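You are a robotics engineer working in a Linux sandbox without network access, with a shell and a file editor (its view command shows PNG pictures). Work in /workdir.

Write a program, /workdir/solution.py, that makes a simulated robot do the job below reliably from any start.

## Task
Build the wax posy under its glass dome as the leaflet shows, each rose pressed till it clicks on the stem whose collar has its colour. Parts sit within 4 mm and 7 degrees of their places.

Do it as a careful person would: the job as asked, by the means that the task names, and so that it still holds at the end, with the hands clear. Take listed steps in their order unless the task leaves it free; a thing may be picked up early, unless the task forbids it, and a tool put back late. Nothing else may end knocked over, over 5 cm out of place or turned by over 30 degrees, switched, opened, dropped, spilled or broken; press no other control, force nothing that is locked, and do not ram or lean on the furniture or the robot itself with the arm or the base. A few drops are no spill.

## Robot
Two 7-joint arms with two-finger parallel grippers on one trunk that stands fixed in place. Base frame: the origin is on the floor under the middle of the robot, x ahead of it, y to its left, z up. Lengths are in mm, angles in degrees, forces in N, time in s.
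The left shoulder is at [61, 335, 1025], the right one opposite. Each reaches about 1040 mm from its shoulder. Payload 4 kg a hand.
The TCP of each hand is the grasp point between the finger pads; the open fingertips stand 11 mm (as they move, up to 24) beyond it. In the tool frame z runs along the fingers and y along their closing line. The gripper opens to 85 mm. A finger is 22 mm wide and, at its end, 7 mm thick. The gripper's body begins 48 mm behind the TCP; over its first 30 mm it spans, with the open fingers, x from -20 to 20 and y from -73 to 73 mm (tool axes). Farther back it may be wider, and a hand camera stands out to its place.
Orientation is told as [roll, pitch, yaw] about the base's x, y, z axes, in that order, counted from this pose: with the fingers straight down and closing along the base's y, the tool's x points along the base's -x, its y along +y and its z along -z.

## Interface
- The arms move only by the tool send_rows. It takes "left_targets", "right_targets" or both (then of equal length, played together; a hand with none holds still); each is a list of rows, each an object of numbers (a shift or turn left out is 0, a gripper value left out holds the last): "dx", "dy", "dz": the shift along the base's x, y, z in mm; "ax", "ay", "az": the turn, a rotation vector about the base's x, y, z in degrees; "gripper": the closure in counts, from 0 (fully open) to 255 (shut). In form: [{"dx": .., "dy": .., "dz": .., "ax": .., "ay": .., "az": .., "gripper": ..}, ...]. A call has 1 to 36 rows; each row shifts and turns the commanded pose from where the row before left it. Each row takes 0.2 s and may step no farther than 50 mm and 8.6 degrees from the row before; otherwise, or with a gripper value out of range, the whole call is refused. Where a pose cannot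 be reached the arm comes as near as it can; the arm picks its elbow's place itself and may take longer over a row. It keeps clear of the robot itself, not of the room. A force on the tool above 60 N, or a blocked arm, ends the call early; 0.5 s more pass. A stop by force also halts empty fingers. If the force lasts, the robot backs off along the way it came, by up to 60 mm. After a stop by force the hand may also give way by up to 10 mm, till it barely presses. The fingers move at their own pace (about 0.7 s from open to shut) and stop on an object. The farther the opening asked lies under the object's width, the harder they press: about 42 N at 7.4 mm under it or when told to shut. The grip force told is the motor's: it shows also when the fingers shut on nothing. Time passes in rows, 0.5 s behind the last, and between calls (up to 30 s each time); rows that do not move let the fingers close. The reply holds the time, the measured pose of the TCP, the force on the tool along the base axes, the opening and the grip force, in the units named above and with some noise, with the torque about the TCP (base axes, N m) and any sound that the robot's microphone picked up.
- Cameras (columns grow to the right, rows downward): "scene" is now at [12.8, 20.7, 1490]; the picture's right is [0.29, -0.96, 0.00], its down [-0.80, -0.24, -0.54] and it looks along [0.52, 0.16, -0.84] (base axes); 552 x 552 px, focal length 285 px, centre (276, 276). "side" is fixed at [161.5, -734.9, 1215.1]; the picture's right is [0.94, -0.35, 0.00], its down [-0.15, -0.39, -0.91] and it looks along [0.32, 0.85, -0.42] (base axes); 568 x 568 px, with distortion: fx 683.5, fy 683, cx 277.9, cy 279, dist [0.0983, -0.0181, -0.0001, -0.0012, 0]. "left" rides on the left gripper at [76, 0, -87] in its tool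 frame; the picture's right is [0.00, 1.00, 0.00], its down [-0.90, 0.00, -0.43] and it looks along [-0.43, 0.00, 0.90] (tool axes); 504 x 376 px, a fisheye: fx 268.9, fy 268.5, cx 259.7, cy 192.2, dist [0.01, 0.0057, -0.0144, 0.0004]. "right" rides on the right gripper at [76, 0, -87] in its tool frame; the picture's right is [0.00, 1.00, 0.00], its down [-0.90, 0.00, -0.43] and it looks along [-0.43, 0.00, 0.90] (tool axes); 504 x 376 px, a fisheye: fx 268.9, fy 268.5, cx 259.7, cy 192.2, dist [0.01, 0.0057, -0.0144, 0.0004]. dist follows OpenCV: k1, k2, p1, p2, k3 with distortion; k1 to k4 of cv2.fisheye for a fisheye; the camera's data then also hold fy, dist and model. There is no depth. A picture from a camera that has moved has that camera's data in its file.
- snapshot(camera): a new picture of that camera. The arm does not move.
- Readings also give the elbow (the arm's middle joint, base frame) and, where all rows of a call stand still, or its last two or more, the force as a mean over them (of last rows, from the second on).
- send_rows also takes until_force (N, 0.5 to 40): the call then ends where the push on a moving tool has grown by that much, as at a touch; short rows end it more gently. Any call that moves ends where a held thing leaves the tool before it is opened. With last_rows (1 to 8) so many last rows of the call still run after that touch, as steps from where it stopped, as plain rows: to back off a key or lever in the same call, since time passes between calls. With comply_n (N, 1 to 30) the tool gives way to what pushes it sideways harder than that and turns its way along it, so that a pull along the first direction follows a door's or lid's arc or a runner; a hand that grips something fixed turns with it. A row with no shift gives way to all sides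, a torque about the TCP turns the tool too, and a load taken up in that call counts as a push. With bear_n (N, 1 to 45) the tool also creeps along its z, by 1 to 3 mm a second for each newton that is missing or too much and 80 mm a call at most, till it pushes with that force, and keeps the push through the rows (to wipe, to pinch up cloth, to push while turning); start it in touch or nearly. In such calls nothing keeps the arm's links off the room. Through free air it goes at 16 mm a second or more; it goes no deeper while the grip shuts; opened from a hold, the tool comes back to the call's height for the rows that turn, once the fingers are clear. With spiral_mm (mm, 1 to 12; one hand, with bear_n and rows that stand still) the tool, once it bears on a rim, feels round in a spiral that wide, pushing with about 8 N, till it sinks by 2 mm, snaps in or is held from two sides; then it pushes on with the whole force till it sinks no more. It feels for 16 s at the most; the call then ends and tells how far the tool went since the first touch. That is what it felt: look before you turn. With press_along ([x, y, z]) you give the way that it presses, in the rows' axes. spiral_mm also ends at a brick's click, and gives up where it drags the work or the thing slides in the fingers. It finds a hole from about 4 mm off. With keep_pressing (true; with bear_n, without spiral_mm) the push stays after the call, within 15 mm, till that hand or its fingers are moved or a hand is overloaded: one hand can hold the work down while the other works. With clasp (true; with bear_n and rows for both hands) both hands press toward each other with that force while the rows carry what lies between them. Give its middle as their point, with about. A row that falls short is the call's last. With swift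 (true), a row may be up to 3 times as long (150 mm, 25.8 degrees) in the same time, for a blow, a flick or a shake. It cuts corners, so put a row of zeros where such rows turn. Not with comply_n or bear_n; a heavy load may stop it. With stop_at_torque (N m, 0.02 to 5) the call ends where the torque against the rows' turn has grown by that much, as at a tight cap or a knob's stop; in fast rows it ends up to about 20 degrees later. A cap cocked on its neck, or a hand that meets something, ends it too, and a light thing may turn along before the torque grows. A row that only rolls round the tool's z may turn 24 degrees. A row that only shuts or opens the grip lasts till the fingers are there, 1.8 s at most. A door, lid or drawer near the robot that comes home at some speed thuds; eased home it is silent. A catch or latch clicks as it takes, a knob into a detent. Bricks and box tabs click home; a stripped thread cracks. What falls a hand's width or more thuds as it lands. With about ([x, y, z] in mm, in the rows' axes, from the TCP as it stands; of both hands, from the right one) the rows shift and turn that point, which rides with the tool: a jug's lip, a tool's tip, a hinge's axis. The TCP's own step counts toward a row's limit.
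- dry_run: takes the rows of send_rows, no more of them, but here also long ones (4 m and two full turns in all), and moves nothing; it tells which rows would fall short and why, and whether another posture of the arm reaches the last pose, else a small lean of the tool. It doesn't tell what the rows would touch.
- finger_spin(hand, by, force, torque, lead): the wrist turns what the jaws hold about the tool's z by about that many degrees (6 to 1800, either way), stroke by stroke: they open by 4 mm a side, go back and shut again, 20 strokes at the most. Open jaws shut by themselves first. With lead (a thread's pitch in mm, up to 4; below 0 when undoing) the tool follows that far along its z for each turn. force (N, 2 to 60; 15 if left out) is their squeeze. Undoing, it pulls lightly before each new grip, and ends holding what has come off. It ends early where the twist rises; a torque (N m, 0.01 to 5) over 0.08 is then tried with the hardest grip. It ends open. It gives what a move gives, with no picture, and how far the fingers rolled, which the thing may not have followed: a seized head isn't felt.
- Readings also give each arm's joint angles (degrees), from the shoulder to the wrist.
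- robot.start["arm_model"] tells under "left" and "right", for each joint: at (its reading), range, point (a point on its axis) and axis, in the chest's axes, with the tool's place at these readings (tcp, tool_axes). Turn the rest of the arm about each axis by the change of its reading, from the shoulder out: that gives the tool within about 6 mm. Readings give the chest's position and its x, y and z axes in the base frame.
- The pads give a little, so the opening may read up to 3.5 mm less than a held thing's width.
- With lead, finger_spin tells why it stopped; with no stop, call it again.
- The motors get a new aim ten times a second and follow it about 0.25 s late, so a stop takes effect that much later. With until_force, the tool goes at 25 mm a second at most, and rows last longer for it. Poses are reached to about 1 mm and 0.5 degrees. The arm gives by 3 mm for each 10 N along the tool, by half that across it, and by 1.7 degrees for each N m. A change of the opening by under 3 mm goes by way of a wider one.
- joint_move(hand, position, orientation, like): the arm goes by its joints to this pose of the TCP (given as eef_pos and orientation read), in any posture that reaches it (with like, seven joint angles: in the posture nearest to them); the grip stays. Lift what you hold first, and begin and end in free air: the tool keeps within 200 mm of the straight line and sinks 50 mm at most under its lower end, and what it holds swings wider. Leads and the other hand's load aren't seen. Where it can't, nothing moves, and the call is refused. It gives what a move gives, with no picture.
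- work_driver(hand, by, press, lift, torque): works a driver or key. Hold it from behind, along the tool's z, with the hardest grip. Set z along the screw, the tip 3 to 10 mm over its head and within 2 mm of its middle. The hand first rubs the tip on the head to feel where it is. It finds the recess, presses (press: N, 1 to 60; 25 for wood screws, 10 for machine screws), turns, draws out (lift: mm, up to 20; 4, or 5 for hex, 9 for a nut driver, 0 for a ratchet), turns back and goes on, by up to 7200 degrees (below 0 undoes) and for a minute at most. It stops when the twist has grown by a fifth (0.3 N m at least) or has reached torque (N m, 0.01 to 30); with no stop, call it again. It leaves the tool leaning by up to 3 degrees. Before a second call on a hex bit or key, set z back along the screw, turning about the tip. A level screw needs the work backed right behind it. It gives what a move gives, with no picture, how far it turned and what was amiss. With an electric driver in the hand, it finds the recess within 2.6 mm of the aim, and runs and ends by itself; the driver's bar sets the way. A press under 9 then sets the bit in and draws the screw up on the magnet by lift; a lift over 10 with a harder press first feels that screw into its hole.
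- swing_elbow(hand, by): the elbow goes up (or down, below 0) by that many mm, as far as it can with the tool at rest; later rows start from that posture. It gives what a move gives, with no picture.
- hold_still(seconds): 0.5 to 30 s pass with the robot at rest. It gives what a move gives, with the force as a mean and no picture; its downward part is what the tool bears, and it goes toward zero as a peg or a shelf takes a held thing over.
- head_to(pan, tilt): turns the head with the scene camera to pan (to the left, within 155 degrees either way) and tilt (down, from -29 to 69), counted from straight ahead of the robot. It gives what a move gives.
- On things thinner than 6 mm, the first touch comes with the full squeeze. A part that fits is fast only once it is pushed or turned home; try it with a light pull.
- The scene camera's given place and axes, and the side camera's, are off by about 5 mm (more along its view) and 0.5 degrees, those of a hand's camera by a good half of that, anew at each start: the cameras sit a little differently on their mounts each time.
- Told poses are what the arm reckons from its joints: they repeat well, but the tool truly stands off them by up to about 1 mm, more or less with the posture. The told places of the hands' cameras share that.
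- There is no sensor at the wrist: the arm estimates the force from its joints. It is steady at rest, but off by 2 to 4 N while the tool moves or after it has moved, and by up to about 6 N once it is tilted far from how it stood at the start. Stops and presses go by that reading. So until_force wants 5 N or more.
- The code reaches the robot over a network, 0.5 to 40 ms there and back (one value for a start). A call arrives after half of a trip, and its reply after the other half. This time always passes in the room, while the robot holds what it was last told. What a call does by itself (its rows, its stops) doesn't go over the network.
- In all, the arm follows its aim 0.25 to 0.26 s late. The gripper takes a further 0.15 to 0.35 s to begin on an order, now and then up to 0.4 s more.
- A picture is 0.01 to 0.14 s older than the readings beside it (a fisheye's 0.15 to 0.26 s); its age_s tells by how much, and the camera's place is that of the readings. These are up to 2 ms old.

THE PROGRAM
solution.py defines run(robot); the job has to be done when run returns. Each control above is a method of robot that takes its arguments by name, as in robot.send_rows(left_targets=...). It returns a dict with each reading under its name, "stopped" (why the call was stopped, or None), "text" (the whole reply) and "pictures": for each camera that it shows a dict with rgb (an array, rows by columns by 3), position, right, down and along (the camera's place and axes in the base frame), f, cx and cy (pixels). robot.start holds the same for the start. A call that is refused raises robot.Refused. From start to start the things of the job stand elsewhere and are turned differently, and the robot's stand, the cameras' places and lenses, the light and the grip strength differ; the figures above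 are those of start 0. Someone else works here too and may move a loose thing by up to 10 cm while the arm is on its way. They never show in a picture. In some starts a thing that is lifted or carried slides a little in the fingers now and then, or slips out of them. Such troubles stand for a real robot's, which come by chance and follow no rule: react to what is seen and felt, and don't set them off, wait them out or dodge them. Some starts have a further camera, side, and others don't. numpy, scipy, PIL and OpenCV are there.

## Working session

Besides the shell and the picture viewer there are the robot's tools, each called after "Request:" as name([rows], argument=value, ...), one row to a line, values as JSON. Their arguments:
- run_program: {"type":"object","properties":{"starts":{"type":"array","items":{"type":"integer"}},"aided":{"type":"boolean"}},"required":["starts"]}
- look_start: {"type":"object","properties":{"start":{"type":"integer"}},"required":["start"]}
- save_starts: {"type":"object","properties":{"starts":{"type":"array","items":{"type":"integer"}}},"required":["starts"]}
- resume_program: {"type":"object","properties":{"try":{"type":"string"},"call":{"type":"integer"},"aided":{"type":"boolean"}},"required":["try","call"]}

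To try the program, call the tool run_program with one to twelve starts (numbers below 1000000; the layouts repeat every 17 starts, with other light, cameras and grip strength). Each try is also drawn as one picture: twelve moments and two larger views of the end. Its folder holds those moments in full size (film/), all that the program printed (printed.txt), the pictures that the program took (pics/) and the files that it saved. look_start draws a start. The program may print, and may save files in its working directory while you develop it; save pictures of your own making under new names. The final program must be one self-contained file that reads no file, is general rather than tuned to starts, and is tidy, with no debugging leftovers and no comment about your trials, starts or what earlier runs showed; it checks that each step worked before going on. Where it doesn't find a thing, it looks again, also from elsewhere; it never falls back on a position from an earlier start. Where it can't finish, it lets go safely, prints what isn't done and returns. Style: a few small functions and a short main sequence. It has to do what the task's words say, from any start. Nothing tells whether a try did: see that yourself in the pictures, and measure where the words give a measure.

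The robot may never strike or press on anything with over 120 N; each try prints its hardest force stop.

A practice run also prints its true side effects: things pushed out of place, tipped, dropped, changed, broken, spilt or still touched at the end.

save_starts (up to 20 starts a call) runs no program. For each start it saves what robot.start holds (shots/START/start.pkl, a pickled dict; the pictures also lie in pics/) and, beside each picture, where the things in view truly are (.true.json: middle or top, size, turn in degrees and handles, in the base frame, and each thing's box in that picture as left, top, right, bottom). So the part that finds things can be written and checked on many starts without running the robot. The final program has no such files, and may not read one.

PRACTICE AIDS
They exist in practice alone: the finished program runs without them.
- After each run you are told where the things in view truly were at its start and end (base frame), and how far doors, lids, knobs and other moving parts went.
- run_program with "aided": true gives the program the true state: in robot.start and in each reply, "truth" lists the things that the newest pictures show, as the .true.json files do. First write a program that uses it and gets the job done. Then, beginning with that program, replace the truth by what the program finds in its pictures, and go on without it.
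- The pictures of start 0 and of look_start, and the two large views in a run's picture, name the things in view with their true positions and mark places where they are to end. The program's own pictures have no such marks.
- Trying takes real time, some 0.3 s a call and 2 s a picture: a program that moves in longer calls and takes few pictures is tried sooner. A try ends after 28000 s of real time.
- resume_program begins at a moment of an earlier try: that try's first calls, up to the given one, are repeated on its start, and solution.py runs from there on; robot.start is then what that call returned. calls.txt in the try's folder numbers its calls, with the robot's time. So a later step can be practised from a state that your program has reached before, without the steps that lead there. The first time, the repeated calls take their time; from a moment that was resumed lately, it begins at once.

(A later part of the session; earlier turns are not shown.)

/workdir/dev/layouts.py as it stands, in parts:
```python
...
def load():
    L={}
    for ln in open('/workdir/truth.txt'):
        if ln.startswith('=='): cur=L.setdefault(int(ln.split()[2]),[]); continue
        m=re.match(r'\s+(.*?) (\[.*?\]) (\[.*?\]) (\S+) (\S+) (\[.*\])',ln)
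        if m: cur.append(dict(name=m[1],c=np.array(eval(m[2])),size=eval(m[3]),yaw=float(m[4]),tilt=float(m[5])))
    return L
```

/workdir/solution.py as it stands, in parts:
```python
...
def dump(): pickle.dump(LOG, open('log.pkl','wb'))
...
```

View /workdir/pics/a.png

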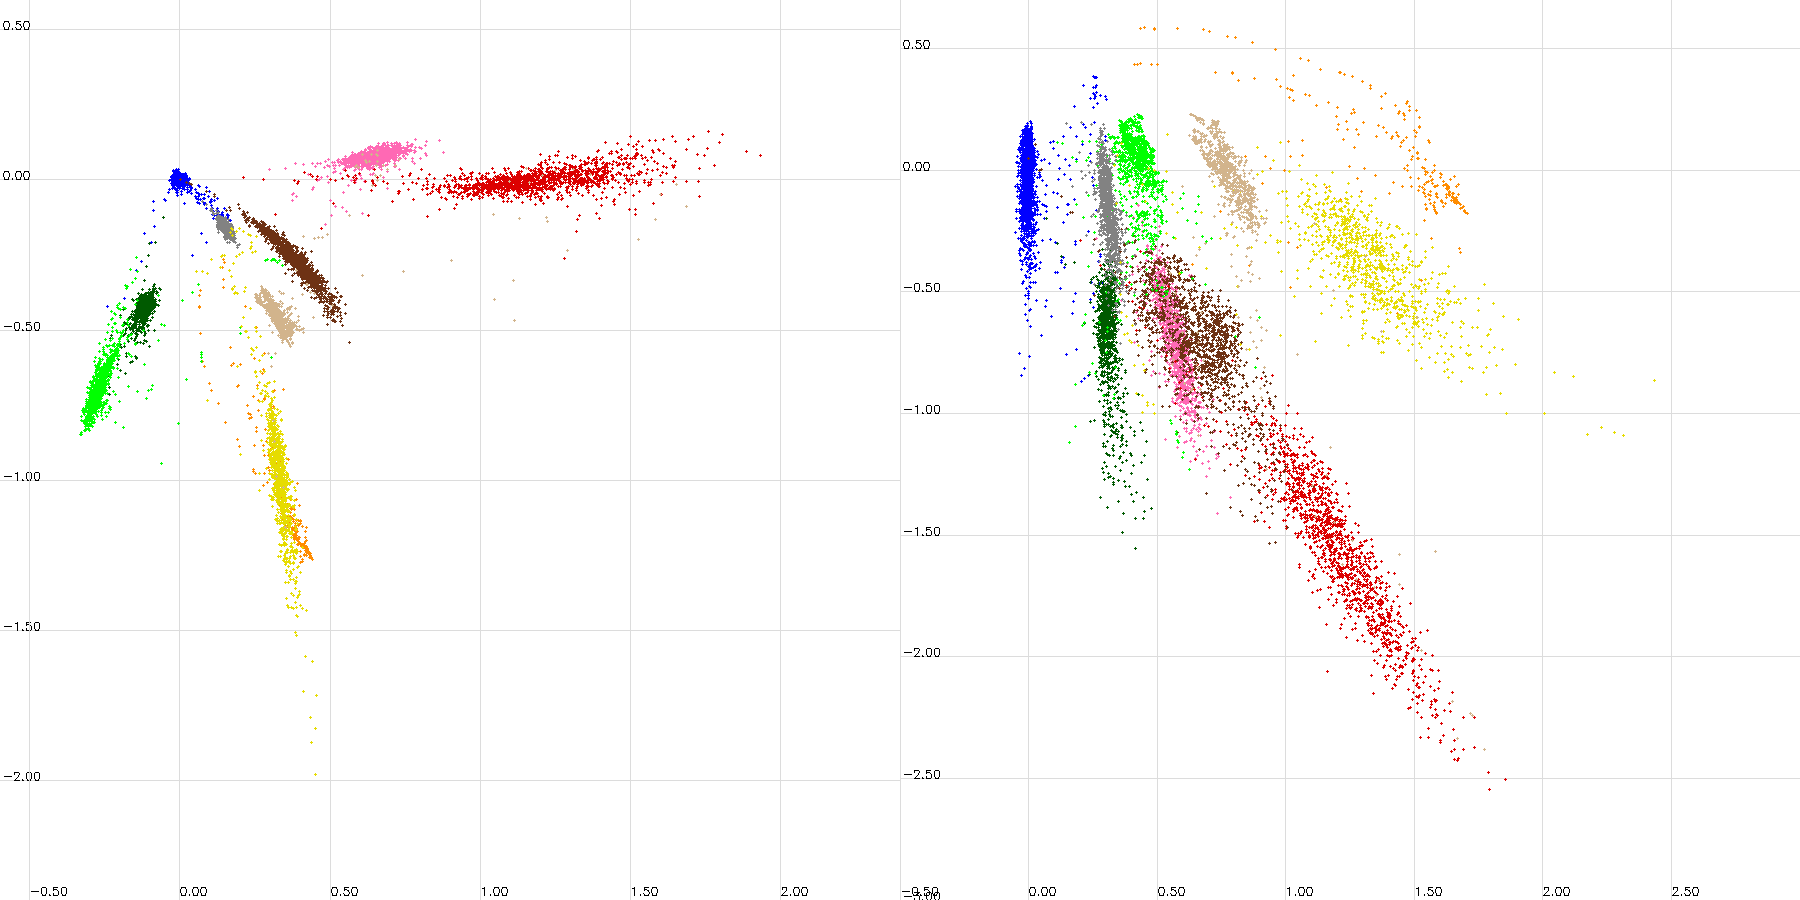

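```bash
cd /workdir; python3 - <<'E'
import pickle,numpy as np
np.set_printoptions(suppress=True,linewidth=200)
for s in range(17):
    st=pickle.load(open(f'shots/{s}/start.pkl','rb'))
    if s==0:
        print(st.keys()); print(st['arm_model']['left']); print({k:v for k,v in st['pictures']['left'].items() if k!='rgb'})
    print(s,*[(np.round(st[a+'_eef_pos']).astype(int).tolist(),np.round(st[a+'_joint angles']).astype(int).tolist()) for a in('left','right')])
E
```

```text
dict_keys(['stopped', 'text', 'clock', 'left_eef_pos', 'left_orientation', 'left_ft_force', 'left_wrist_torque', 'left_opening', 'left_finger_force', 'left_joint angles', 'left_elbow', 'right_eef_pos', 'right_orientation', 'right_ft_force', 'right_wrist_torque', 'right_opening', 'right_finger_force', 'right_joint angles', 'right_elbow', 'chest position', 'chest axes', 'head pan, tilt', 'pictures', 'arm_model'])
{'at': [14.13, 23.45, -26.16, 80.62, 10.31, 78.39, 139.47], 'range': [[-175.0, 175.0], [-126.0, 126.0], [-175.0, 175.0], [2.0, 145.0], [-175.0, 175.0], [-117.0, 117.0], [-175.0, 175.0]], 'point': [[60.0, 330.0, -128.4], [61.3, 335.2, 0.0], [144.1, 320.9, 193.0], [221.4, 295.6, 387.1], [372.6, 158.1, 345.9], [451.4, 90.6, 324.4], [451.0, 90.6, 157.0]], 'axis': [[0.0, 0.0, -1.0], [0.2442, 0.9697, 0.0], [0.386, -0.0972, 0.9174], [0.6114, 0.7716, -0.1755], [0.7445, -0.636, -0.203], [0.6495, 0.7603, -0.0002], [-0.0015, 0.001, -1.0]], 'slides': [False, False, False, False, False, False, False], 'tcp': [450.8, 90.8, 14.9], 'tool_axes': [[-1.0, -0.0005, 0.0015], [-0.0005, 1.0, 0.001], [-0.0015, 0.001, -1.0]]}
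{'position': array([ 374.2,   91. , 1126.8]), 'right': array([-0.001 ,  1.    ,  0.0019]), 'down': array([0.9028, 0.0001, 0.43  ]), 'along': array([ 0.43  ,  0.0021, -0.9028]), 'f': 268.9, 'cx': 259.7, 'cy': 192.2, 'fy': 268.5, 'dist': array([ 0.01  ,  0.0057, -0.0144,  0.0004]), 'model': 'fisheye', 'age_s': 0.17}
0 ([451, 91, 1040], [14, 24, -26, 81, 10, 78, 140]) ([479, -259, 1071], [-34, 32, -74, 82, 31, 89, 141])
1 ([483, 248, 1030], [-7, 20, -25, 87, 8, 75, 161]) ([423, -179, 1062], [-19, 20, -57, 89, 17, 80, 140])
2 ([451, 88, 1072], [17, 22, -22, 76, 8, 84, 141]) ([542, -386, 1034], [24, 30, 53, 78, -24, 83, -153])
3 ([421, 186, 1085], [-2, 13, -30, 87, 6, 82, 152]) ([499, -217, 1038], [-22, 32, -63, 82, 29, 82, 140])
4 ([516, 170, 1011], [-5, 31, -40, 79, 20, 77, 144]) ([494, -226, 994], [-24, 34, -60, 88, 30, 76, 140])
5 ([488, 239, 1006], [-21, 27, -50, 89, 22, 74, 148]) ([444, -120, 1038], [5, 22, -35, 85, 13, 77, 140])
6 ([438, 140, 1052], [-4, 22, -45, 85, 15, 79, 139]) ([478, -258, 1028], [-35, 37, -79, 88, 37, 85, 135])
7 ([492, 232, 1053], [-9, 22, -32, 82, 11, 80, 157]) ([493, -230, 1043], [-26, 33, -66, 82, 30, 84, 140])
8 ([534, 103, 980], [9, 36, -29, 74, 17, 75, 142]) ([483, -438, 1000], [19, 24, 49, 92, -19, 72, -147])
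9 ([431, 161, 1090], [-2, 16, -36, 82, 10, 84, 146]) ([532, -305, 985], [-33, 40, -64, 84, 36, 79, 147])
10 ([448, 100, 1067], [14, 22, -24, 78, 8, 82, 142]) ([474, -267, 1081], [-36, 31, -74, 81, 30, 90, 143])
11 ([458, 48, 1013], [23, 28, -20, 78, 9, 76, 137]) ([522, -348, 994], [-40, 39, -67, 85, 36, 80, 151])
12 ([536, 325, 981], [32, 32, 52, 87, -26, 74, -157]) ([514, -178, 987], [-10, 33, -47, 83, 25, 74, 141])
13 ([528, 127, 1024], [5, 32, -33, 72, 17, 81, 143]) ([503, -206, 1045], [-14, 28, -48, 79, 21, 82, 146])
14 ([426, 173, 1086], [-4, 15, -36, 85, 9, 83, 148]) ([473, -268, 1045], [-38, 36, -80, 87, 35, 86, 138])
15 ([465, 281, 1055], [-11, 16, -23, 88, 6, 78, 167]) ([517, -165, 1012], [-4, 31, -41, 78, 20, 78, 144])
16 ([513, 179, 1044], [-4, 28, -38, 76, 17, 82, 148]) ([527, -269, 988], [-25, 35, -55, 84, 29, 76, 148])
```

```bash
mkdir -p /workdir/src; cd /workdir; cat > src/10_geometry.py <<'E'
"""Builds the wax posy: holder, leaves, stems, roses and dome, in the leaflet's order.

Lengths are in mm, angles in degrees, poses are 4x4 matrices in the base frame.
"""
import cv2
import numpy as np
from scipy.spatial.transform import Rotation

# ---------------------------------------------------------------- geometry

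UP = np.array([0., 0., 1.])
FINGERS_DOWN = np.diag([-1., 1., -1.])


def rot(x=0., y=0., z=0.):
    return cv2.Rodrigues(np.radians([x, y, z]))[0]


def rotvec(R):
    return Rotation.from_matrix(R).as_rotvec(degrees=True)


def pose(R=np.eye(3), p=(0, 0, 0)):
    T = np.eye(4)
    T[:3, :3], T[:3, 3] = R, p
    return T


def inverse(T):
    return pose(T[:3, :3].T, -T[:3, :3].T @ T[:3, 3])


def moved(T, shift):
    return pose(T[:3, :3], T[:3, 3] + shift)


def apply(T, points):
    return np.asarray(points, float) @ T[:3, :3].T + T[:3, 3]


def unit(v):
    return v / (np.linalg.norm(v, axis=-1, keepdims=True) + 1e-12)


def angle(a, b):
    return np.degrees(np.arccos(np.clip(unit(a) @ unit(b), -1, 1)))


def heading(v):
    return np.degrees(np.arctan2(v[1], v[0]))


def toward(degrees):
    return np.array([np.cos(np.radians(degrees)), np.sin(np.radians(degrees)), 0.])


def wrap(degrees, period=360):
    return (degrees + period / 2) % period - period / 2


def swing(a, b):
    """The shortest rotation that takes direction a to direction b."""
    axis = np.cross(a, b)
    return rot(*(unit(axis) if np.linalg.norm(axis) > 1e-9 else np.array([1., 0, 0])) * angle(a, b))


def hand_turn(yaw, pitch=0.):
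    """Orientation of a hand; a positive pitch leans it away from its camera."""
    return rot(z=yaw) @ rot(y=pitch) @ FINGERS_DOWN


E
cat > src/30_arm.py <<'E'
# ---------------------------------------------------------------- arms

class Arm:
    """One arm. A hand's course is [x, y, z, yaw, lean x, lean y], with the yaw unwrapped as the wrist turns."""

    def __init__(self, robot, side):
        self.robot, self.side = robot, side
        self.sign = 1 if side == 'left' else -1
        self.shoulder = np.array([61., 335. * self.sign, 1025.])
        self.mount = np.eye(4)
        self.held = None
        self.heard = ''
        self.read(robot.start)
        roll = robot.start[side + '_joint angles'][6]
        self.yaw = heading(self.wrist(self.pose) - self.shoulder) + self.sign * (180 - roll)

    def read(self, reply):
        turn = Rotation.from_euler('xyz', reply[self.side + '_orientation'], degrees=True).as_matrix()
        self.pose = pose(turn @ FINGERS_DOWN, reply[self.side + '_eef_pos'])
        self.opening = reply[self.side + '_opening']
        self.force = np.array(reply[self.side + '_ft_force'])
        self.heard += str(reply.get('heard', ''))
        self.reply = reply

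    @staticmethod
    def wrist(T):
        return T[:3, 3] - 310 * T[:3, 2]

    def course(self, T, near=None):
        lean = swing(UP, -T[:3, 2])
        yaw = heading((lean.T @ T[:3, :3] @ FINGERS_DOWN)[:, 0])
        if near is None:
            near = heading(self.wrist(T) - self.shoulder) + self.sign * 180
        return np.r_[T[:3, 3], near + wrap(yaw - near), rotvec(lean)[:2]]

    @staticmethod
    def pose_of(course):
        return pose(rot(*course[4:]) @ rot(z=course[3]) @ FINGERS_DOWN, course[:3])

    def between(self, a, b, step=40., turn=8.):
        count = int(np.ceil(max(1e-6, np.linalg.norm(b[:3] - a[:3]) / step, np.linalg.norm(b[3:] - a[3:]) / turn)))
        return [self.pose_of(a + (b - a) * i / count) for i in range(1, count + 1)]

    @staticmethod
    def rows(start, poses):
        rows = []
        for a, b in zip([start] + poses, poses):
            change = np.r_[b[:3, 3] - a[:3, 3], rotvec(b[:3, :3] @ a[:3, :3].T)]
            rows.append(dict(zip(('dx', 'dy', 'dz', 'ax', 'ay', 'az'), map(float, change))))
        return rows

    def send(self, rows, **options):
        for i in range(0, len(rows), 36):
            self.read(self.robot.send_rows(**{self.side + '_targets': rows[i:i + 36]}, **options))
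            if self.reply['stopped']:
                return False
        return True

    def go(self, *targets, step=40., settle=0):
        """Moves through the poses on straight lines; tells whether the hand arrived."""
        here, poses = self.course(self.pose, self.yaw), []
        for target in targets:
            there = self.course(target, here[3] if angle(target[:3, 0], self.pose_of(here)[:3, 0]) < 10 else None)
            poses += self.between(here, there, step) + [target]
            here = there
        free = self.send(self.rows(self.pose, poses[:-1] + [targets[-1]] * settle))
        self.yaw = here[3]
        return free and np.linalg.norm(self.pose[:3, 3] - targets[-1][:3, 3]) < 4

    def grip(self, opening):
        self.send([{'gripper': float(np.clip(255 * (1 - opening / 85), 0, 255))}])


E
cat > dev/survey_run.py <<'E'
import pickle
def run(robot):
    LOG=[]
    arms={s:Arm(robot,s) for s in ('left','right')}
    def snap(A,tag):
        r=robot.snapshot(camera=A.side); LOG.append(dict(tag=tag,cam=A.side,pic=r['pictures'][A.side],pose=A.pose,opening=A.opening,truth=r.get('truth'),joints=A.reply[A.side+'_joint angles']))
    est=[]
    for s,A in arms.items():
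        p=robot.start['pictures'][s]; LOG.append(dict(tag='start',cam=s,pic=p,pose=A.pose,opening=A.opening,truth=robot.start.get('truth')))
    p=robot.start['pictures']['left']
    im=cv2.GaussianBlur(p['rgb'].astype(np.float32),(0,0),0.8)+4; lg=np.log(im); a=lg[...,0]-lg[...,1]; b=lg[...,2]-lg[...,1]
    m=(b-a>np.percentile((b-a)[im[...,1]>60],90))&(im[...,1]>60); n=lg-np.log(np.median(im[m],0))
    a=n[...,0]-n[...,1]; b=n[...,2]-n[...,1]; h=np.degrees(np.arctan2(b,a)); m=(h>-46)&(h<-22)&(np.hypot(a,b)>0.3)&(n[...,1]<-0.3); m[260:]=0
    d=cv2.distanceTransform(cv2.morphologyEx(m.astype(np.uint8),cv2.MORPH_CLOSE,np.ones((3,3))),cv2.DIST_L2,5); v,u=np.unravel_index(d.argmax(),d.shape)
    x=np.array([u-p['cx'],v-p['cy']])/p['f']; t=np.linalg.norm(x); ray=np.c_[p['right'],p['down'],p['along']]@np.r_[x/t*np.sin(t),np.cos(t)]
    base=p['position']+ray*(758-p['position'][2])/ray[2]; print('base',base.round())
    base[:2]=np.clip(base[:2],[400,-60],[610,110])
    def park(A):
        A.go(moved(A.pose,[0,0,max(0,1030-A.pose[2,3])]),pose(hand_turn(A.sign*90),[330,A.sign*470,1050])); A.read(robot.swing_elbow(hand=A.side,by=300))
    park(arms['left'])
    for s,ys in (('right',(-300,-150,0)),('left',(130,300))):
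        A=arms[s]
        if s=='right': park(A)
        for i,y in enumerate(ys):
            for j,(dx,pitch) in enumerate(((-70,0),(-50,-20))[::1 if i%2==0 else -1]):
                P=base+[dx,y+(j*50-25)*(1 if s=='right' else -1)*(-1 if s=='left' else 1),0]; P[2]=1000
                T=pose(hand_turn(0,pitch),P); az=heading(A.wrist(T)-A.shoulder)
                yaw=max(0,az+25) if s=='left' else min(0,az-25)
                A.grip((85,60,40,25,10,0)[(2*i+j)%6])
                ok=A.go(pose(hand_turn(yaw,pitch),P),settle=3); snap(A,'survey')
                if not ok: print('short',s,P.round(),A.pose[:3,3].round(),A.reply[s+'_joint angles'])
        park(A)
    pickle.dump(LOG,open('log.pkl','wb'))
E
cat src/10_geometry.py src/30_arm.py dev/survey_run.py > solution.py; python3 -c "import solution"
```

```text
(no output)
```

Request:
run_program(starts=[0,1,2,3,4,5,6,7,8], aided=true)

```text
start 0: the program ran to its end; ended at 49 s after 38 calls; force stops 0; side effects: none; picture: runs/011_start0/film.png
truly, at the start (base frame, mm): green stem holder middle [296.0, 169.0, 756.0], turned -112.0 degrees; short stem middle [459.0, -21.0, 771.0], turned -90.0 degrees; medium stem middle [459.0, -101.0, 777.0], turned -90.0 degrees; long stem middle [459.0, -61.0, 784.0], turned -90.0 degrees; tall stem middle [459.0, -141.0, 798.0], turned -90.0 degrees; wax leaf middle [614.0, -176.0, 743.0], turned -28.0 degrees; wax leaf middle [298.0, -172.0, 743.0], turned 12.0 degrees; wax leaf middle [334.0, -186.0, 743.0], turned 94.0 degrees; glass dome middle [400.0, 353.0, 831.0], turned 123.0 degrees; yellow wax rose middle [499.0, -200.0, 757.0], turned -104.0 degrees; red wax rose middle [334.0, 13.0, 757.0], turned -61.0 degrees; pink wax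 rose middle [344.0, -129.0, 767.0], turned 18.0 degrees; white wax rose middle [368.0, -63.0, 767.0], turned 138.0 degrees; leaflet middle [634.0, 70.0, 888.0], turned -90.0 degrees; walnut base middle [450.0, 100.0, 753.0], turned -90.0 degrees; stem rest middle [459.0, -81.0, 752.0], turned -90.0 degrees
truly, at the end (base frame, mm): green stem holder middle [296.0, 169.0, 756.0], turned -112.0 degrees; short stem middle [459.0, -21.0, 771.0], turned -90.0 degrees; medium stem middle [459.0, -101.0, 777.0], turned -90.0 degrees; long stem middle [459.0, -61.0, 784.0], turned -90.0 degrees; tall stem middle [459.0, -141.0, 798.0], turned -90.0 degrees; wax leaf middle [614.0, -176.0, 743.0], turned -28.0 degrees; wax leaf middle [298.0, -172.0, 743.0], turned 12.0 degrees; wax leaf middle [334.0, -186.0, 743.0], turned 94.0 degrees; glass dome middle [400.0, 353.0, 831.0], turned 123.0 degrees; yellow wax rose middle [499.0, -200.0, 757.0], turned -104.0 degrees; red wax rose middle [334.0, 13.0, 757.0], turned -61.0 degrees; pink wax rose middle [344.0, -129.0, 767.0], turned 18.0 degrees; white wax rose middle [368.0, -63.0, 767.0], turned 138.0 degrees; red collar middle [330.0, 620.0, 747.0], turned -76.0 degrees; black centring cap middle [425.0, 595.0, 748.0], turned -99.0 degrees; brass wick pin middle [520.0, 617.0, 807.0], turned -90.0 degrees
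base [445.  99. 758.]

start 1: the program ran to its end; ended at 49 s after 38 calls; force stops 0; side effects: none; picture: runs/011_start1/film.png
truly, at the start (base frame, mm): green stem holder middle [309.0, 73.0, 756.0], turned 164.0 degrees; short stem middle [460.0, -67.0, 771.0], turned -91.0 degrees; medium stem middle [459.0, -147.0, 777.0], turned -91.0 degrees; long stem middle [460.0, -107.0, 784.0], turned -91.0 degrees; tall stem middle [458.0, -187.0, 798.0], turned -91.0 degrees; wax leaf middle [414.0, -246.0, 743.0], turned 17.0 degrees; wax leaf middle [417.0, 215.0, 743.0], turned 20.0 degrees; wax leaf middle [528.0, -27.0, 743.0], turned -8.0 degrees; glass dome middle [431.0, 387.0, 831.0], turned -145.0 degrees; yellow wax rose middle [632.0, -255.0, 757.0], turned -63.0 degrees; red wax rose middle [317.0, -23.0, 757.0], turned 163.0 degrees; pink wax rose middle [330.0, -249.0, 757.0], turned -52.0 degrees; white wax rose middle [490.0, 259.0, 757.0], turned -36.0 degrees; stem rest middle [459.0, -127.0, 752.0], turned -91.0 degrees; rose rest middle [350.0, -140.0, 749.0], turned -90.0 degrees; leaflet middle [632.0, 9.0, 888.0], turned -87.0 degrees
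truly, at the end (base frame, mm): green stem holder middle [309.0, 73.0, 756.0], turned 164.0 degrees; short stem middle [460.0, -67.0, 771.0], turned -91.0 degrees; medium stem middle [459.0, -147.0, 777.0], turned -91.0 degrees; long stem middle [460.0, -107.0, 784.0], turned -91.0 degrees; tall stem middle [458.0, -187.0, 798.0], turned -91.0 degrees; wax leaf middle [414.0, -246.0, 743.0], turned 17.0 degrees; wax leaf middle [417.0, 215.0, 743.0], turned 20.0 degrees; wax leaf middle [528.0, -27.0, 743.0], turned -8.0 degrees; glass dome middle [431.0, 387.0, 831.0], turned -145.0 degrees; yellow wax rose middle [632.0, -255.0, 757.0], turned -63.0 degrees; red wax rose middle [317.0, -23.0, 757.0], turned 163.0 degrees; pink wax rose middle [330.0, -249.0, 757.0], turned -52.0 degrees; white wax rose middle [490.0, 259.0, 757.0], turned -36.0 degrees; red collar middle [330.0, 570.0, 747.0], turned -76.0 degrees; brass wick pin middle [520.0, 567.0, 807.0], turned -90.0 degrees; black centring cap middle [425.0, 545.0, 748.0], turned -99.0 degrees
base [461.  59. 758.]

start 2: the program ran to its end; ended at 54 s after 38 calls; force stops 0; side effects: none; picture: runs/011_start2/film.png
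truly, at the start (base frame, mm): green stem holder middle [419.0, 199.0, 756.0], turned -180.0 degrees; short stem middle [560.0, -85.0, 771.0], turned -90.0 degrees; medium stem middle [560.0, -165.0, 777.0], turned -90.0 degrees; long stem middle [560.0, -125.0, 784.0], turned -90.0 degrees; tall stem middle [560.0, -205.0, 798.0], turned -90.0 degrees; wax leaf middle [611.0, -275.0, 743.0], turned -132.0 degrees; wax leaf middle [643.0, -228.0, 743.0], turned 21.0 degrees; wax leaf middle [431.0, 93.0, 743.0], turned -15.0 degrees; glass dome middle [570.0, 217.0, 831.0], turned 164.0 degrees; yellow wax rose middle [454.0, -274.0, 757.0], turned 13.0 degrees; red wax rose middle [459.0, -190.0, 767.0], turned 50.0 degrees; pink wax rose middle [418.0, -34.0, 757.0], turned -164.0 degrees; white wax rose middle [377.0, -159.0, 757.0], turned 8.0 degrees; walnut base middle [550.0, 50.0, 753.0], turned -90.0 degrees; leaflet middle [739.0, 38.0, 888.0], turned -91.0 degrees; rose rest middle [459.0, -172.0, 749.0], turned -98.0 degrees
truly, at the end (base frame, mm): green stem holder middle [419.0, 199.0, 756.0], turned -180.0 degrees; short stem middle [560.0, -85.0, 771.0], turned -90.0 degrees; medium stem middle [560.0, -165.0, 777.0], turned -90.0 degrees; long stem middle [560.0, -125.0, 784.0], turned -90.0 degrees; tall stem middle [560.0, -205.0, 798.0], turned -90.0 degrees; wax leaf middle [611.0, -275.0, 743.0], turned -132.0 degrees; wax leaf middle [643.0, -228.0, 743.0], turned 21.0 degrees; wax leaf middle [431.0, 93.0, 743.0], turned -15.0 degrees; glass dome middle [570.0, 217.0, 831.0], turned 164.0 degrees; yellow wax rose middle [454.0, -274.0, 757.0], turned 13.0 degrees; red wax rose middle [459.0, -190.0, 767.0], turned 50.0 degrees;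 pink wax rose middle [418.0, -34.0, 757.0], turned -164.0 degrees; white wax rose middle [377.0, -159.0, 757.0], turned 8.0 degrees; red collar middle [430.0, 570.0, 747.0], turned -76.0 degrees; black centring cap middle [525.0, 545.0, 748.0], turned -99.0 degrees; brass wick pin middle [620.0, 567.0, 807.0], turned -90.0 degrees
base [542.  49. 758.]

start 3: the program ran to its end; ended at 48 s after 38 calls; force stops 0; side effects: none; picture: runs/011_start3/film.png
truly, at the start (base frame, mm): green stem holder middle [446.0, 239.0, 756.0], turned 47.0 degrees; short stem middle [614.0, -61.0, 771.0], turned -90.0 degrees; medium stem middle [614.0, -141.0, 777.0], turned -90.0 degrees; long stem middle [614.0, -101.0, 784.0], turned -90.0 degrees; tall stem middle [615.0, -181.0, 798.0], turned -90.0 degrees; wax leaf middle [470.0, 35.0, 743.0], turned 117.0 degrees; wax leaf middle [478.0, 141.0, 743.0], turned -11.0 degrees; wax leaf middle [809.0, -286.0, 740.0], turned -174.0 degrees; glass dome middle [629.0, 332.0, 831.0], turned -141.0 degrees; yellow wax rose middle [464.0, -110.0, 767.0], turned 133.0 degrees; red wax rose middle [535.0, -249.0, 757.0], turned -126.0 degrees; pink wax rose middle [601.0, -262.0, 757.0], turned 174.0 degrees; white wax rose middle [679.0, -256.0, 757.0], turned -69.0 degrees; rose rest middle [518.0, -132.0, 749.0], turned -92.0 degrees; stem rest middle [614.0, -121.0, 752.0], turned -90.0 degrees; leaf rest middle [675.0, -135.0, 751.0], turned -90.0 degrees
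truly, at the end (base frame, mm): green stem holder middle [446.0, 239.0, 756.0], turned 47.0 degrees; short stem middle [614.0, -61.0, 771.0], turned -90.0 degrees; medium stem middle [614.0, -141.0, 777.0], turned -90.0 degrees; long stem middle [614.0, -101.0, 784.0], turned -90.0 degrees; tall stem middle [615.0, -181.0, 798.0], turned -90.0 degrees; wax leaf middle [470.0, 35.0, 743.0], turned 117.0 degrees; wax leaf middle [478.0, 141.0, 743.0], turned -11.0 degrees; wax leaf middle [809.0, -286.0, 740.0], turned -174.0 degrees; glass dome middle [629.0, 332.0, 831.0], turned -141.0 degrees; yellow wax rose middle [464.0, -110.0, 767.0], turned 133.0 degrees; red wax rose middle [535.0, -249.0, 757.0], turned -126.0 degrees; pink wax rose middle [601.0, -262.0, 757.0], turned 174.0 degrees; white wax rose middle [679.0, -256.0, 757.0], turned -69.0 degrees; red collar middle [480.0, 570.0, 747.0], turned -76.0 degrees; black centring cap middle [575.0, 545.0, 748.0], turned -99.0 degrees; brass wick pin middle [670.0, 567.0, 807.0], turned -90.0 degrees
base [593.  68. 758.]

start 4: the program ran to its end; ended at 48 s after 38 calls; force stops 0; side effects: none; picture: runs/011_start4/film.png
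truly, at the start (base frame, mm): green stem holder middle [372.0, 193.0, 756.0], turned -99.0 degrees; short stem middle [464.0, -64.0, 771.0], turned -97.0 degrees; medium stem middle [454.0, -143.0, 777.0], turned -97.0 degrees; long stem middle [459.0, -104.0, 784.0], turned -97.0 degrees; tall stem middle [449.0, -183.0, 798.0], turned -97.0 degrees; wax leaf middle [486.0, -256.0, 743.0], turned 74.0 degrees; wax leaf middle [648.0, -267.0, 743.0], turned -118.0 degrees; wax leaf middle [392.0, -212.0, 743.0], turned 7.0 degrees; glass dome middle [455.0, 348.0, 831.0], turned -127.0 degrees; yellow wax rose middle [298.0, -244.0, 757.0], turned 100.0 degrees; red wax rose middle [332.0, -27.0, 757.0], turned 130.0 degrees; pink wax rose middle [333.0, -171.0, 767.0], turned 85.0 degrees; white wax rose middle [317.0, 48.0, 757.0], turned -129.0 degrees; leaflet middle [639.0, 3.0, 888.0], turned -91.0 degrees; leaf rest middle [525.0, -135.0, 751.0], turned -90.0 degrees; stem rest middle [456.0, -124.0, 752.0], turned -97.0 degrees
truly, at the end (base frame, mm): green stem holder middle [372.0, 193.0, 756.0], turned -99.0 degrees; short stem middle [464.0, -64.0, 771.0], turned -97.0 degrees; medium stem middle [454.0, -143.0, 777.0], turned -97.0 degrees; long stem middle [459.0, -104.0, 784.0], turned -97.0 degrees; tall stem middle [449.0, -183.0, 798.0], turned -97.0 degrees; wax leaf middle [486.0, -256.0, 743.0], turned 74.0 degrees; wax leaf middle [648.0, -267.0, 743.0], turned -118.0 degrees; wax leaf middle [392.0, -212.0, 743.0], turned 7.0 degrees; glass dome middle [455.0, 348.0, 831.0], turned -127.0 degrees; yellow wax rose middle [298.0, -244.0, 757.0], turned 100.0 degrees; red wax rose middle [332.0, -27.0, 757.0], turned 130.0 degrees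; pink wax rose middle [333.0, -171.0, 767.0], turned 85.0 degrees; white wax rose middle [317.0, 48.0, 757.0], turned -129.0 degrees; red collar middle [330.0, 570.0, 747.0], turned -76.0 degrees; brass wick pin middle [520.0, 567.0, 807.0], turned -90.0 degrees; black centring cap middle [425.0, 545.0, 748.0], turned -99.0 degrees
base [478.  49. 758.]

start 5: the program ran to its end; ended at 48 s after 38 calls; force stops 0; side effects: none; picture: runs/011_start5/film.png
truly, at the start (base frame, mm): green stem holder middle [323.0, 362.0, 756.0], turned 96.0 degrees; short stem middle [470.0, -16.0, 771.0], turned -90.0 degrees; medium stem middle [470.0, -96.0, 777.0], turned -90.0 degrees; long stem middle [470.0, -56.0, 784.0], turned -90.0 degrees; tall stem middle [470.0, -136.0, 798.0], turned -90.0 degrees; wax leaf middle [316.0, 248.0, 743.0], turned 44.0 degrees; wax leaf middle [372.0, 18.0, 743.0], turned 15.0 degrees; wax leaf middle [504.0, -190.0, 743.0], turned 36.0 degrees; glass dome middle [464.0, 315.0, 831.0], turned -100.0 degrees; yellow wax rose middle [381.0, -187.0, 757.0], turned 42.0 degrees; red wax rose middle [285.0, -204.0, 757.0], turned 50.0 degrees; pink wax rose middle [377.0, -87.0, 767.0], turned 60.0 degrees; white wax rose middle [309.0, 28.0, 757.0], turned 118.0 degrees; leaflet middle [635.0, 94.0, 888.0], turned -90.0 degrees; walnut base middle [450.0, 100.0, 753.0], turned -90.0 degrees; stem rest middle [470.0, -76.0, 752.0], turned -90.0 degrees
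truly, at the end (base frame, mm): green stem holder middle [323.0, 362.0, 756.0], turned 96.0 degrees; short stem middle [470.0, -16.0, 771.0], turned -90.0 degrees; medium stem middle [470.0, -96.0, 777.0], turned -90.0 degrees; long stem middle [470.0, -56.0, 784.0], turned -90.0 degrees; tall stem middle [470.0, -136.0, 798.0], turned -90.0 degrees; wax leaf middle [316.0, 248.0, 743.0], turned 44.0 degrees; wax leaf middle [372.0, 18.0, 743.0], turned 15.0 degrees; wax leaf middle [504.0, -190.0, 743.0], turned 36.0 degrees; glass dome middle [464.0, 315.0, 831.0], turned -100.0 degrees; yellow wax rose middle [381.0, -187.0, 757.0], turned 42.0 degrees; red wax rose middle [285.0, -204.0, 757.0], turned 50.0 degrees; pink wax rose middle [377.0, -87.0, 767.0], turned 60.0 degrees; white wax rose middle [309.0, 28.0, 757.0], turned 118.0 degrees; red collar middle [330.0, 620.0, 747.0], turned -76.0 degrees; black centring cap middle [425.0, 595.0, 748.0], turned -99.0 degrees; pin block middle [520.0, 615.0, 753.0], turned -90.0 degrees
base [463. 108. 758.]

start 6: the program ran to its end; ended at 48 s after 38 calls; force stops 0; side effects: none; picture: runs/011_start6/film.png
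truly, at the start (base frame, mm): green stem holder middle [329.0, 318.0, 756.0], turned 56.0 degrees; short stem middle [456.0, -70.0, 771.0], turned -95.0 degrees; medium stem middle [449.0, -149.0, 777.0], turned -95.0 degrees; long stem middle [452.0, -109.0, 784.0], turned -95.0 degrees; tall stem middle [446.0, -189.0, 798.0], turned -95.0 degrees; wax leaf middle [533.0, -234.0, 743.0], turned 120.0 degrees; wax leaf middle [431.0, -257.0, 743.0], turned -145.0 degrees; wax leaf middle [509.0, -108.0, 748.0], turned 95.0 degrees; glass dome middle [478.0, 236.0, 831.0], turned -96.0 degrees; yellow wax rose middle [342.0, -272.0, 757.0], turned -20.0 degrees; red wax rose middle [330.0, 154.0, 757.0], turned 149.0 degrees; pink wax rose middle [488.0, -264.0, 757.0], turned -105.0 degrees; white wax rose middle [329.0, 54.0, 757.0], turned 146.0 degrees; leaflet middle [630.0, 59.0, 888.0], turned -90.0 degrees; stem rest middle [451.0, -129.0, 752.0], turned -95.0 degrees; leaf rest middle [525.0, -135.0, 751.0], turned -90.0 degrees
truly, at the end (base frame, mm): green stem holder middle [329.0, 318.0, 756.0], turned 56.0 degrees; short stem middle [456.0, -70.0, 771.0], turned -95.0 degrees; medium stem middle [449.0, -149.0, 777.0], turned -95.0 degrees; long stem middle [452.0, -109.0, 784.0], turned -95.0 degrees; tall stem middle [446.0, -189.0, 798.0], turned -95.0 degrees; wax leaf middle [533.0, -234.0, 743.0], turned 120.0 degrees; wax leaf middle [431.0, -257.0, 743.0], turned -145.0 degrees; wax leaf middle [509.0, -108.0, 748.0], turned 95.0 degrees; glass dome middle [478.0, 236.0, 831.0], turned -96.0 degrees; yellow wax rose middle [342.0, -272.0, 757.0], turned -20.0 degrees; red wax rose middle [330.0, 154.0, 757.0], turned 149.0 degrees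; pink wax rose middle [488.0, -264.0, 757.0], turned -105.0 degrees; white wax rose middle [329.0, 54.0, 757.0], turned 146.0 degrees; red collar middle [330.0, 570.0, 747.0], turned -76.0 degrees; brass wick pin middle [520.0, 567.0, 807.0], turned -90.0 degrees; black centring cap middle [425.0, 545.0, 748.0], turned -99.0 degrees
base [442.  51. 758.]

start 7: the program ran to its end; ended at 48 s after 38 calls; force stops 0; side effects: none; picture: runs/011_start7/film.png
truly, at the start (base frame, mm): green stem holder middle [343.0, 327.0, 756.0], turned 86.0 degrees; short stem middle [449.0, -34.0, 771.0], turned -90.0 degrees; medium stem middle [449.0, -114.0, 777.0], turned -90.0 degrees; long stem middle [449.0, -74.0, 784.0], turned -90.0 degrees; tall stem middle [449.0, -154.0, 798.0], turned -90.0 degrees; wax leaf middle [289.0, 96.0, 743.0], turned 116.0 degrees; wax leaf middle [514.0, -75.0, 755.0], turned 12.0 degrees; wax leaf middle [591.0, -215.0, 743.0], turned 114.0 degrees; glass dome middle [494.0, 271.0, 831.0], turned -96.0 degrees; yellow wax rose middle [270.0, -1.0, 757.0], turned -105.0 degrees; red wax rose middle [338.0, 21.0, 757.0], turned -9.0 degrees; pink wax rose middle [429.0, -220.0, 757.0], turned 0.0 degrees; white wax rose middle [312.0, -196.0, 757.0], turned -42.0 degrees; leaflet middle [634.0, 70.0, 888.0], turned -90.0 degrees; stem rest middle [449.0, -94.0, 752.0], turned -90.0 degrees; walnut base middle [450.0, 100.0, 753.0], turned -90.0 degrees
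truly, at the end (base frame, mm): green stem holder middle [343.0, 327.0, 756.0], turned 86.0 degrees; short stem middle [449.0, -34.0, 771.0], turned -90.0 degrees; medium stem middle [449.0, -114.0, 777.0], turned -90.0 degrees; long stem middle [449.0, -74.0, 784.0], turned -90.0 degrees; tall stem middle [449.0, -154.0, 798.0], turned -90.0 degrees; wax leaf middle [289.0, 96.0, 743.0], turned 116.0 degrees; wax leaf middle [514.0, -75.0, 755.0], turned 12.0 degrees; wax leaf middle [591.0, -215.0, 743.0], turned 114.0 degrees; glass dome middle [494.0, 271.0, 831.0], turned -96.0 degrees; yellow wax rose middle [270.0, -1.0, 757.0], turned -105.0 degrees; red wax rose middle [338.0, 21.0, 757.0], turned -9.0 degrees; pink wax rose middle [429.0, -220.0, 757.0], turned 0.0 degrees; white wax rose middle [312.0, -196.0, 757.0], turned -42.0 degrees; red collar middle [330.0, 620.0, 747.0], turned -76.0 degrees; black centring cap middle [425.0, 595.0, 748.0], turned -99.0 degrees; brass wick pin middle [520.0, 617.0, 807.0], turned -90.0 degrees
base [474. 105. 758.]

start 8: the program ran to its end; ended at 53 s after 38 calls; force stops 0; side effects: none; picture: runs/011_start8/film.png
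truly, at the start (base frame, mm): green stem holder middle [361.0, 39.0, 756.0], turned -2.0 degrees; short stem middle [512.0, -86.0, 771.0], turned -88.0 degrees; medium stem middle [516.0, -166.0, 777.0], turned -88.0 degrees; long stem middle [514.0, -126.0, 784.0], turned -88.0 degrees; tall stem middle [517.0, -206.0, 798.0], turned -88.0 degrees; wax leaf middle [436.0, -56.0, 743.0], turned 92.0 degrees; wax leaf middle [450.0, -256.0, 743.0], turned 53.0 degrees; wax leaf middle [618.0, -95.0, 752.0], turned 35.0 degrees; glass dome middle [504.0, 286.0, 831.0], turned -94.0 degrees; yellow wax rose middle [409.0, -252.0, 757.0], turned 108.0 degrees; red wax rose middle [325.0, -203.0, 757.0], turned 9.0 degrees; pink wax rose middle [539.0, -274.0, 757.0], turned -163.0 degrees; white wax rose middle [337.0, -109.0, 757.0], turned 139.0 degrees; leaflet middle [686.0, 35.0, 888.0], turned -90.0 degrees; walnut base middle [500.0, 50.0, 753.0], turned -90.0 degrees; leaf rest middle [575.0, -135.0, 751.0], turned -90.0 degrees
truly, at the end (base frame, mm): green stem holder middle [361.0, 39.0, 756.0], turned -2.0 degrees; short stem middle [512.0, -86.0, 771.0], turned -88.0 degrees; medium stem middle [516.0, -166.0, 777.0], turned -88.0 degrees; long stem middle [514.0, -126.0, 784.0], turned -88.0 degrees; tall stem middle [517.0, -206.0, 798.0], turned -88.0 degrees; wax leaf middle [436.0, -56.0, 743.0], turned 92.0 degrees; wax leaf middle [450.0, -256.0, 743.0], turned 53.0 degrees; wax leaf middle [618.0, -95.0, 752.0], turned 35.0 degrees; glass dome middle [504.0, 286.0, 831.0], turned -94.0 degrees; yellow wax rose middle [409.0, -252.0, 757.0], turned 108.0 degrees; red wax rose middle [325.0, -203.0, 757.0], turned 9.0 degrees; pink wax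 rose middle [539.0, -274.0, 757.0], turned -163.0 degrees; white wax rose middle [337.0, -109.0, 757.0], turned 139.0 degrees; red collar middle [380.0, 570.0, 747.0], turned -76.0 degrees; black centring cap middle [475.0, 545.0, 748.0], turned -99.0 degrees; brass wick pin middle [570.0, 567.0, 807.0], turned -90.0 degrees
base [509.  49. 758.]
```

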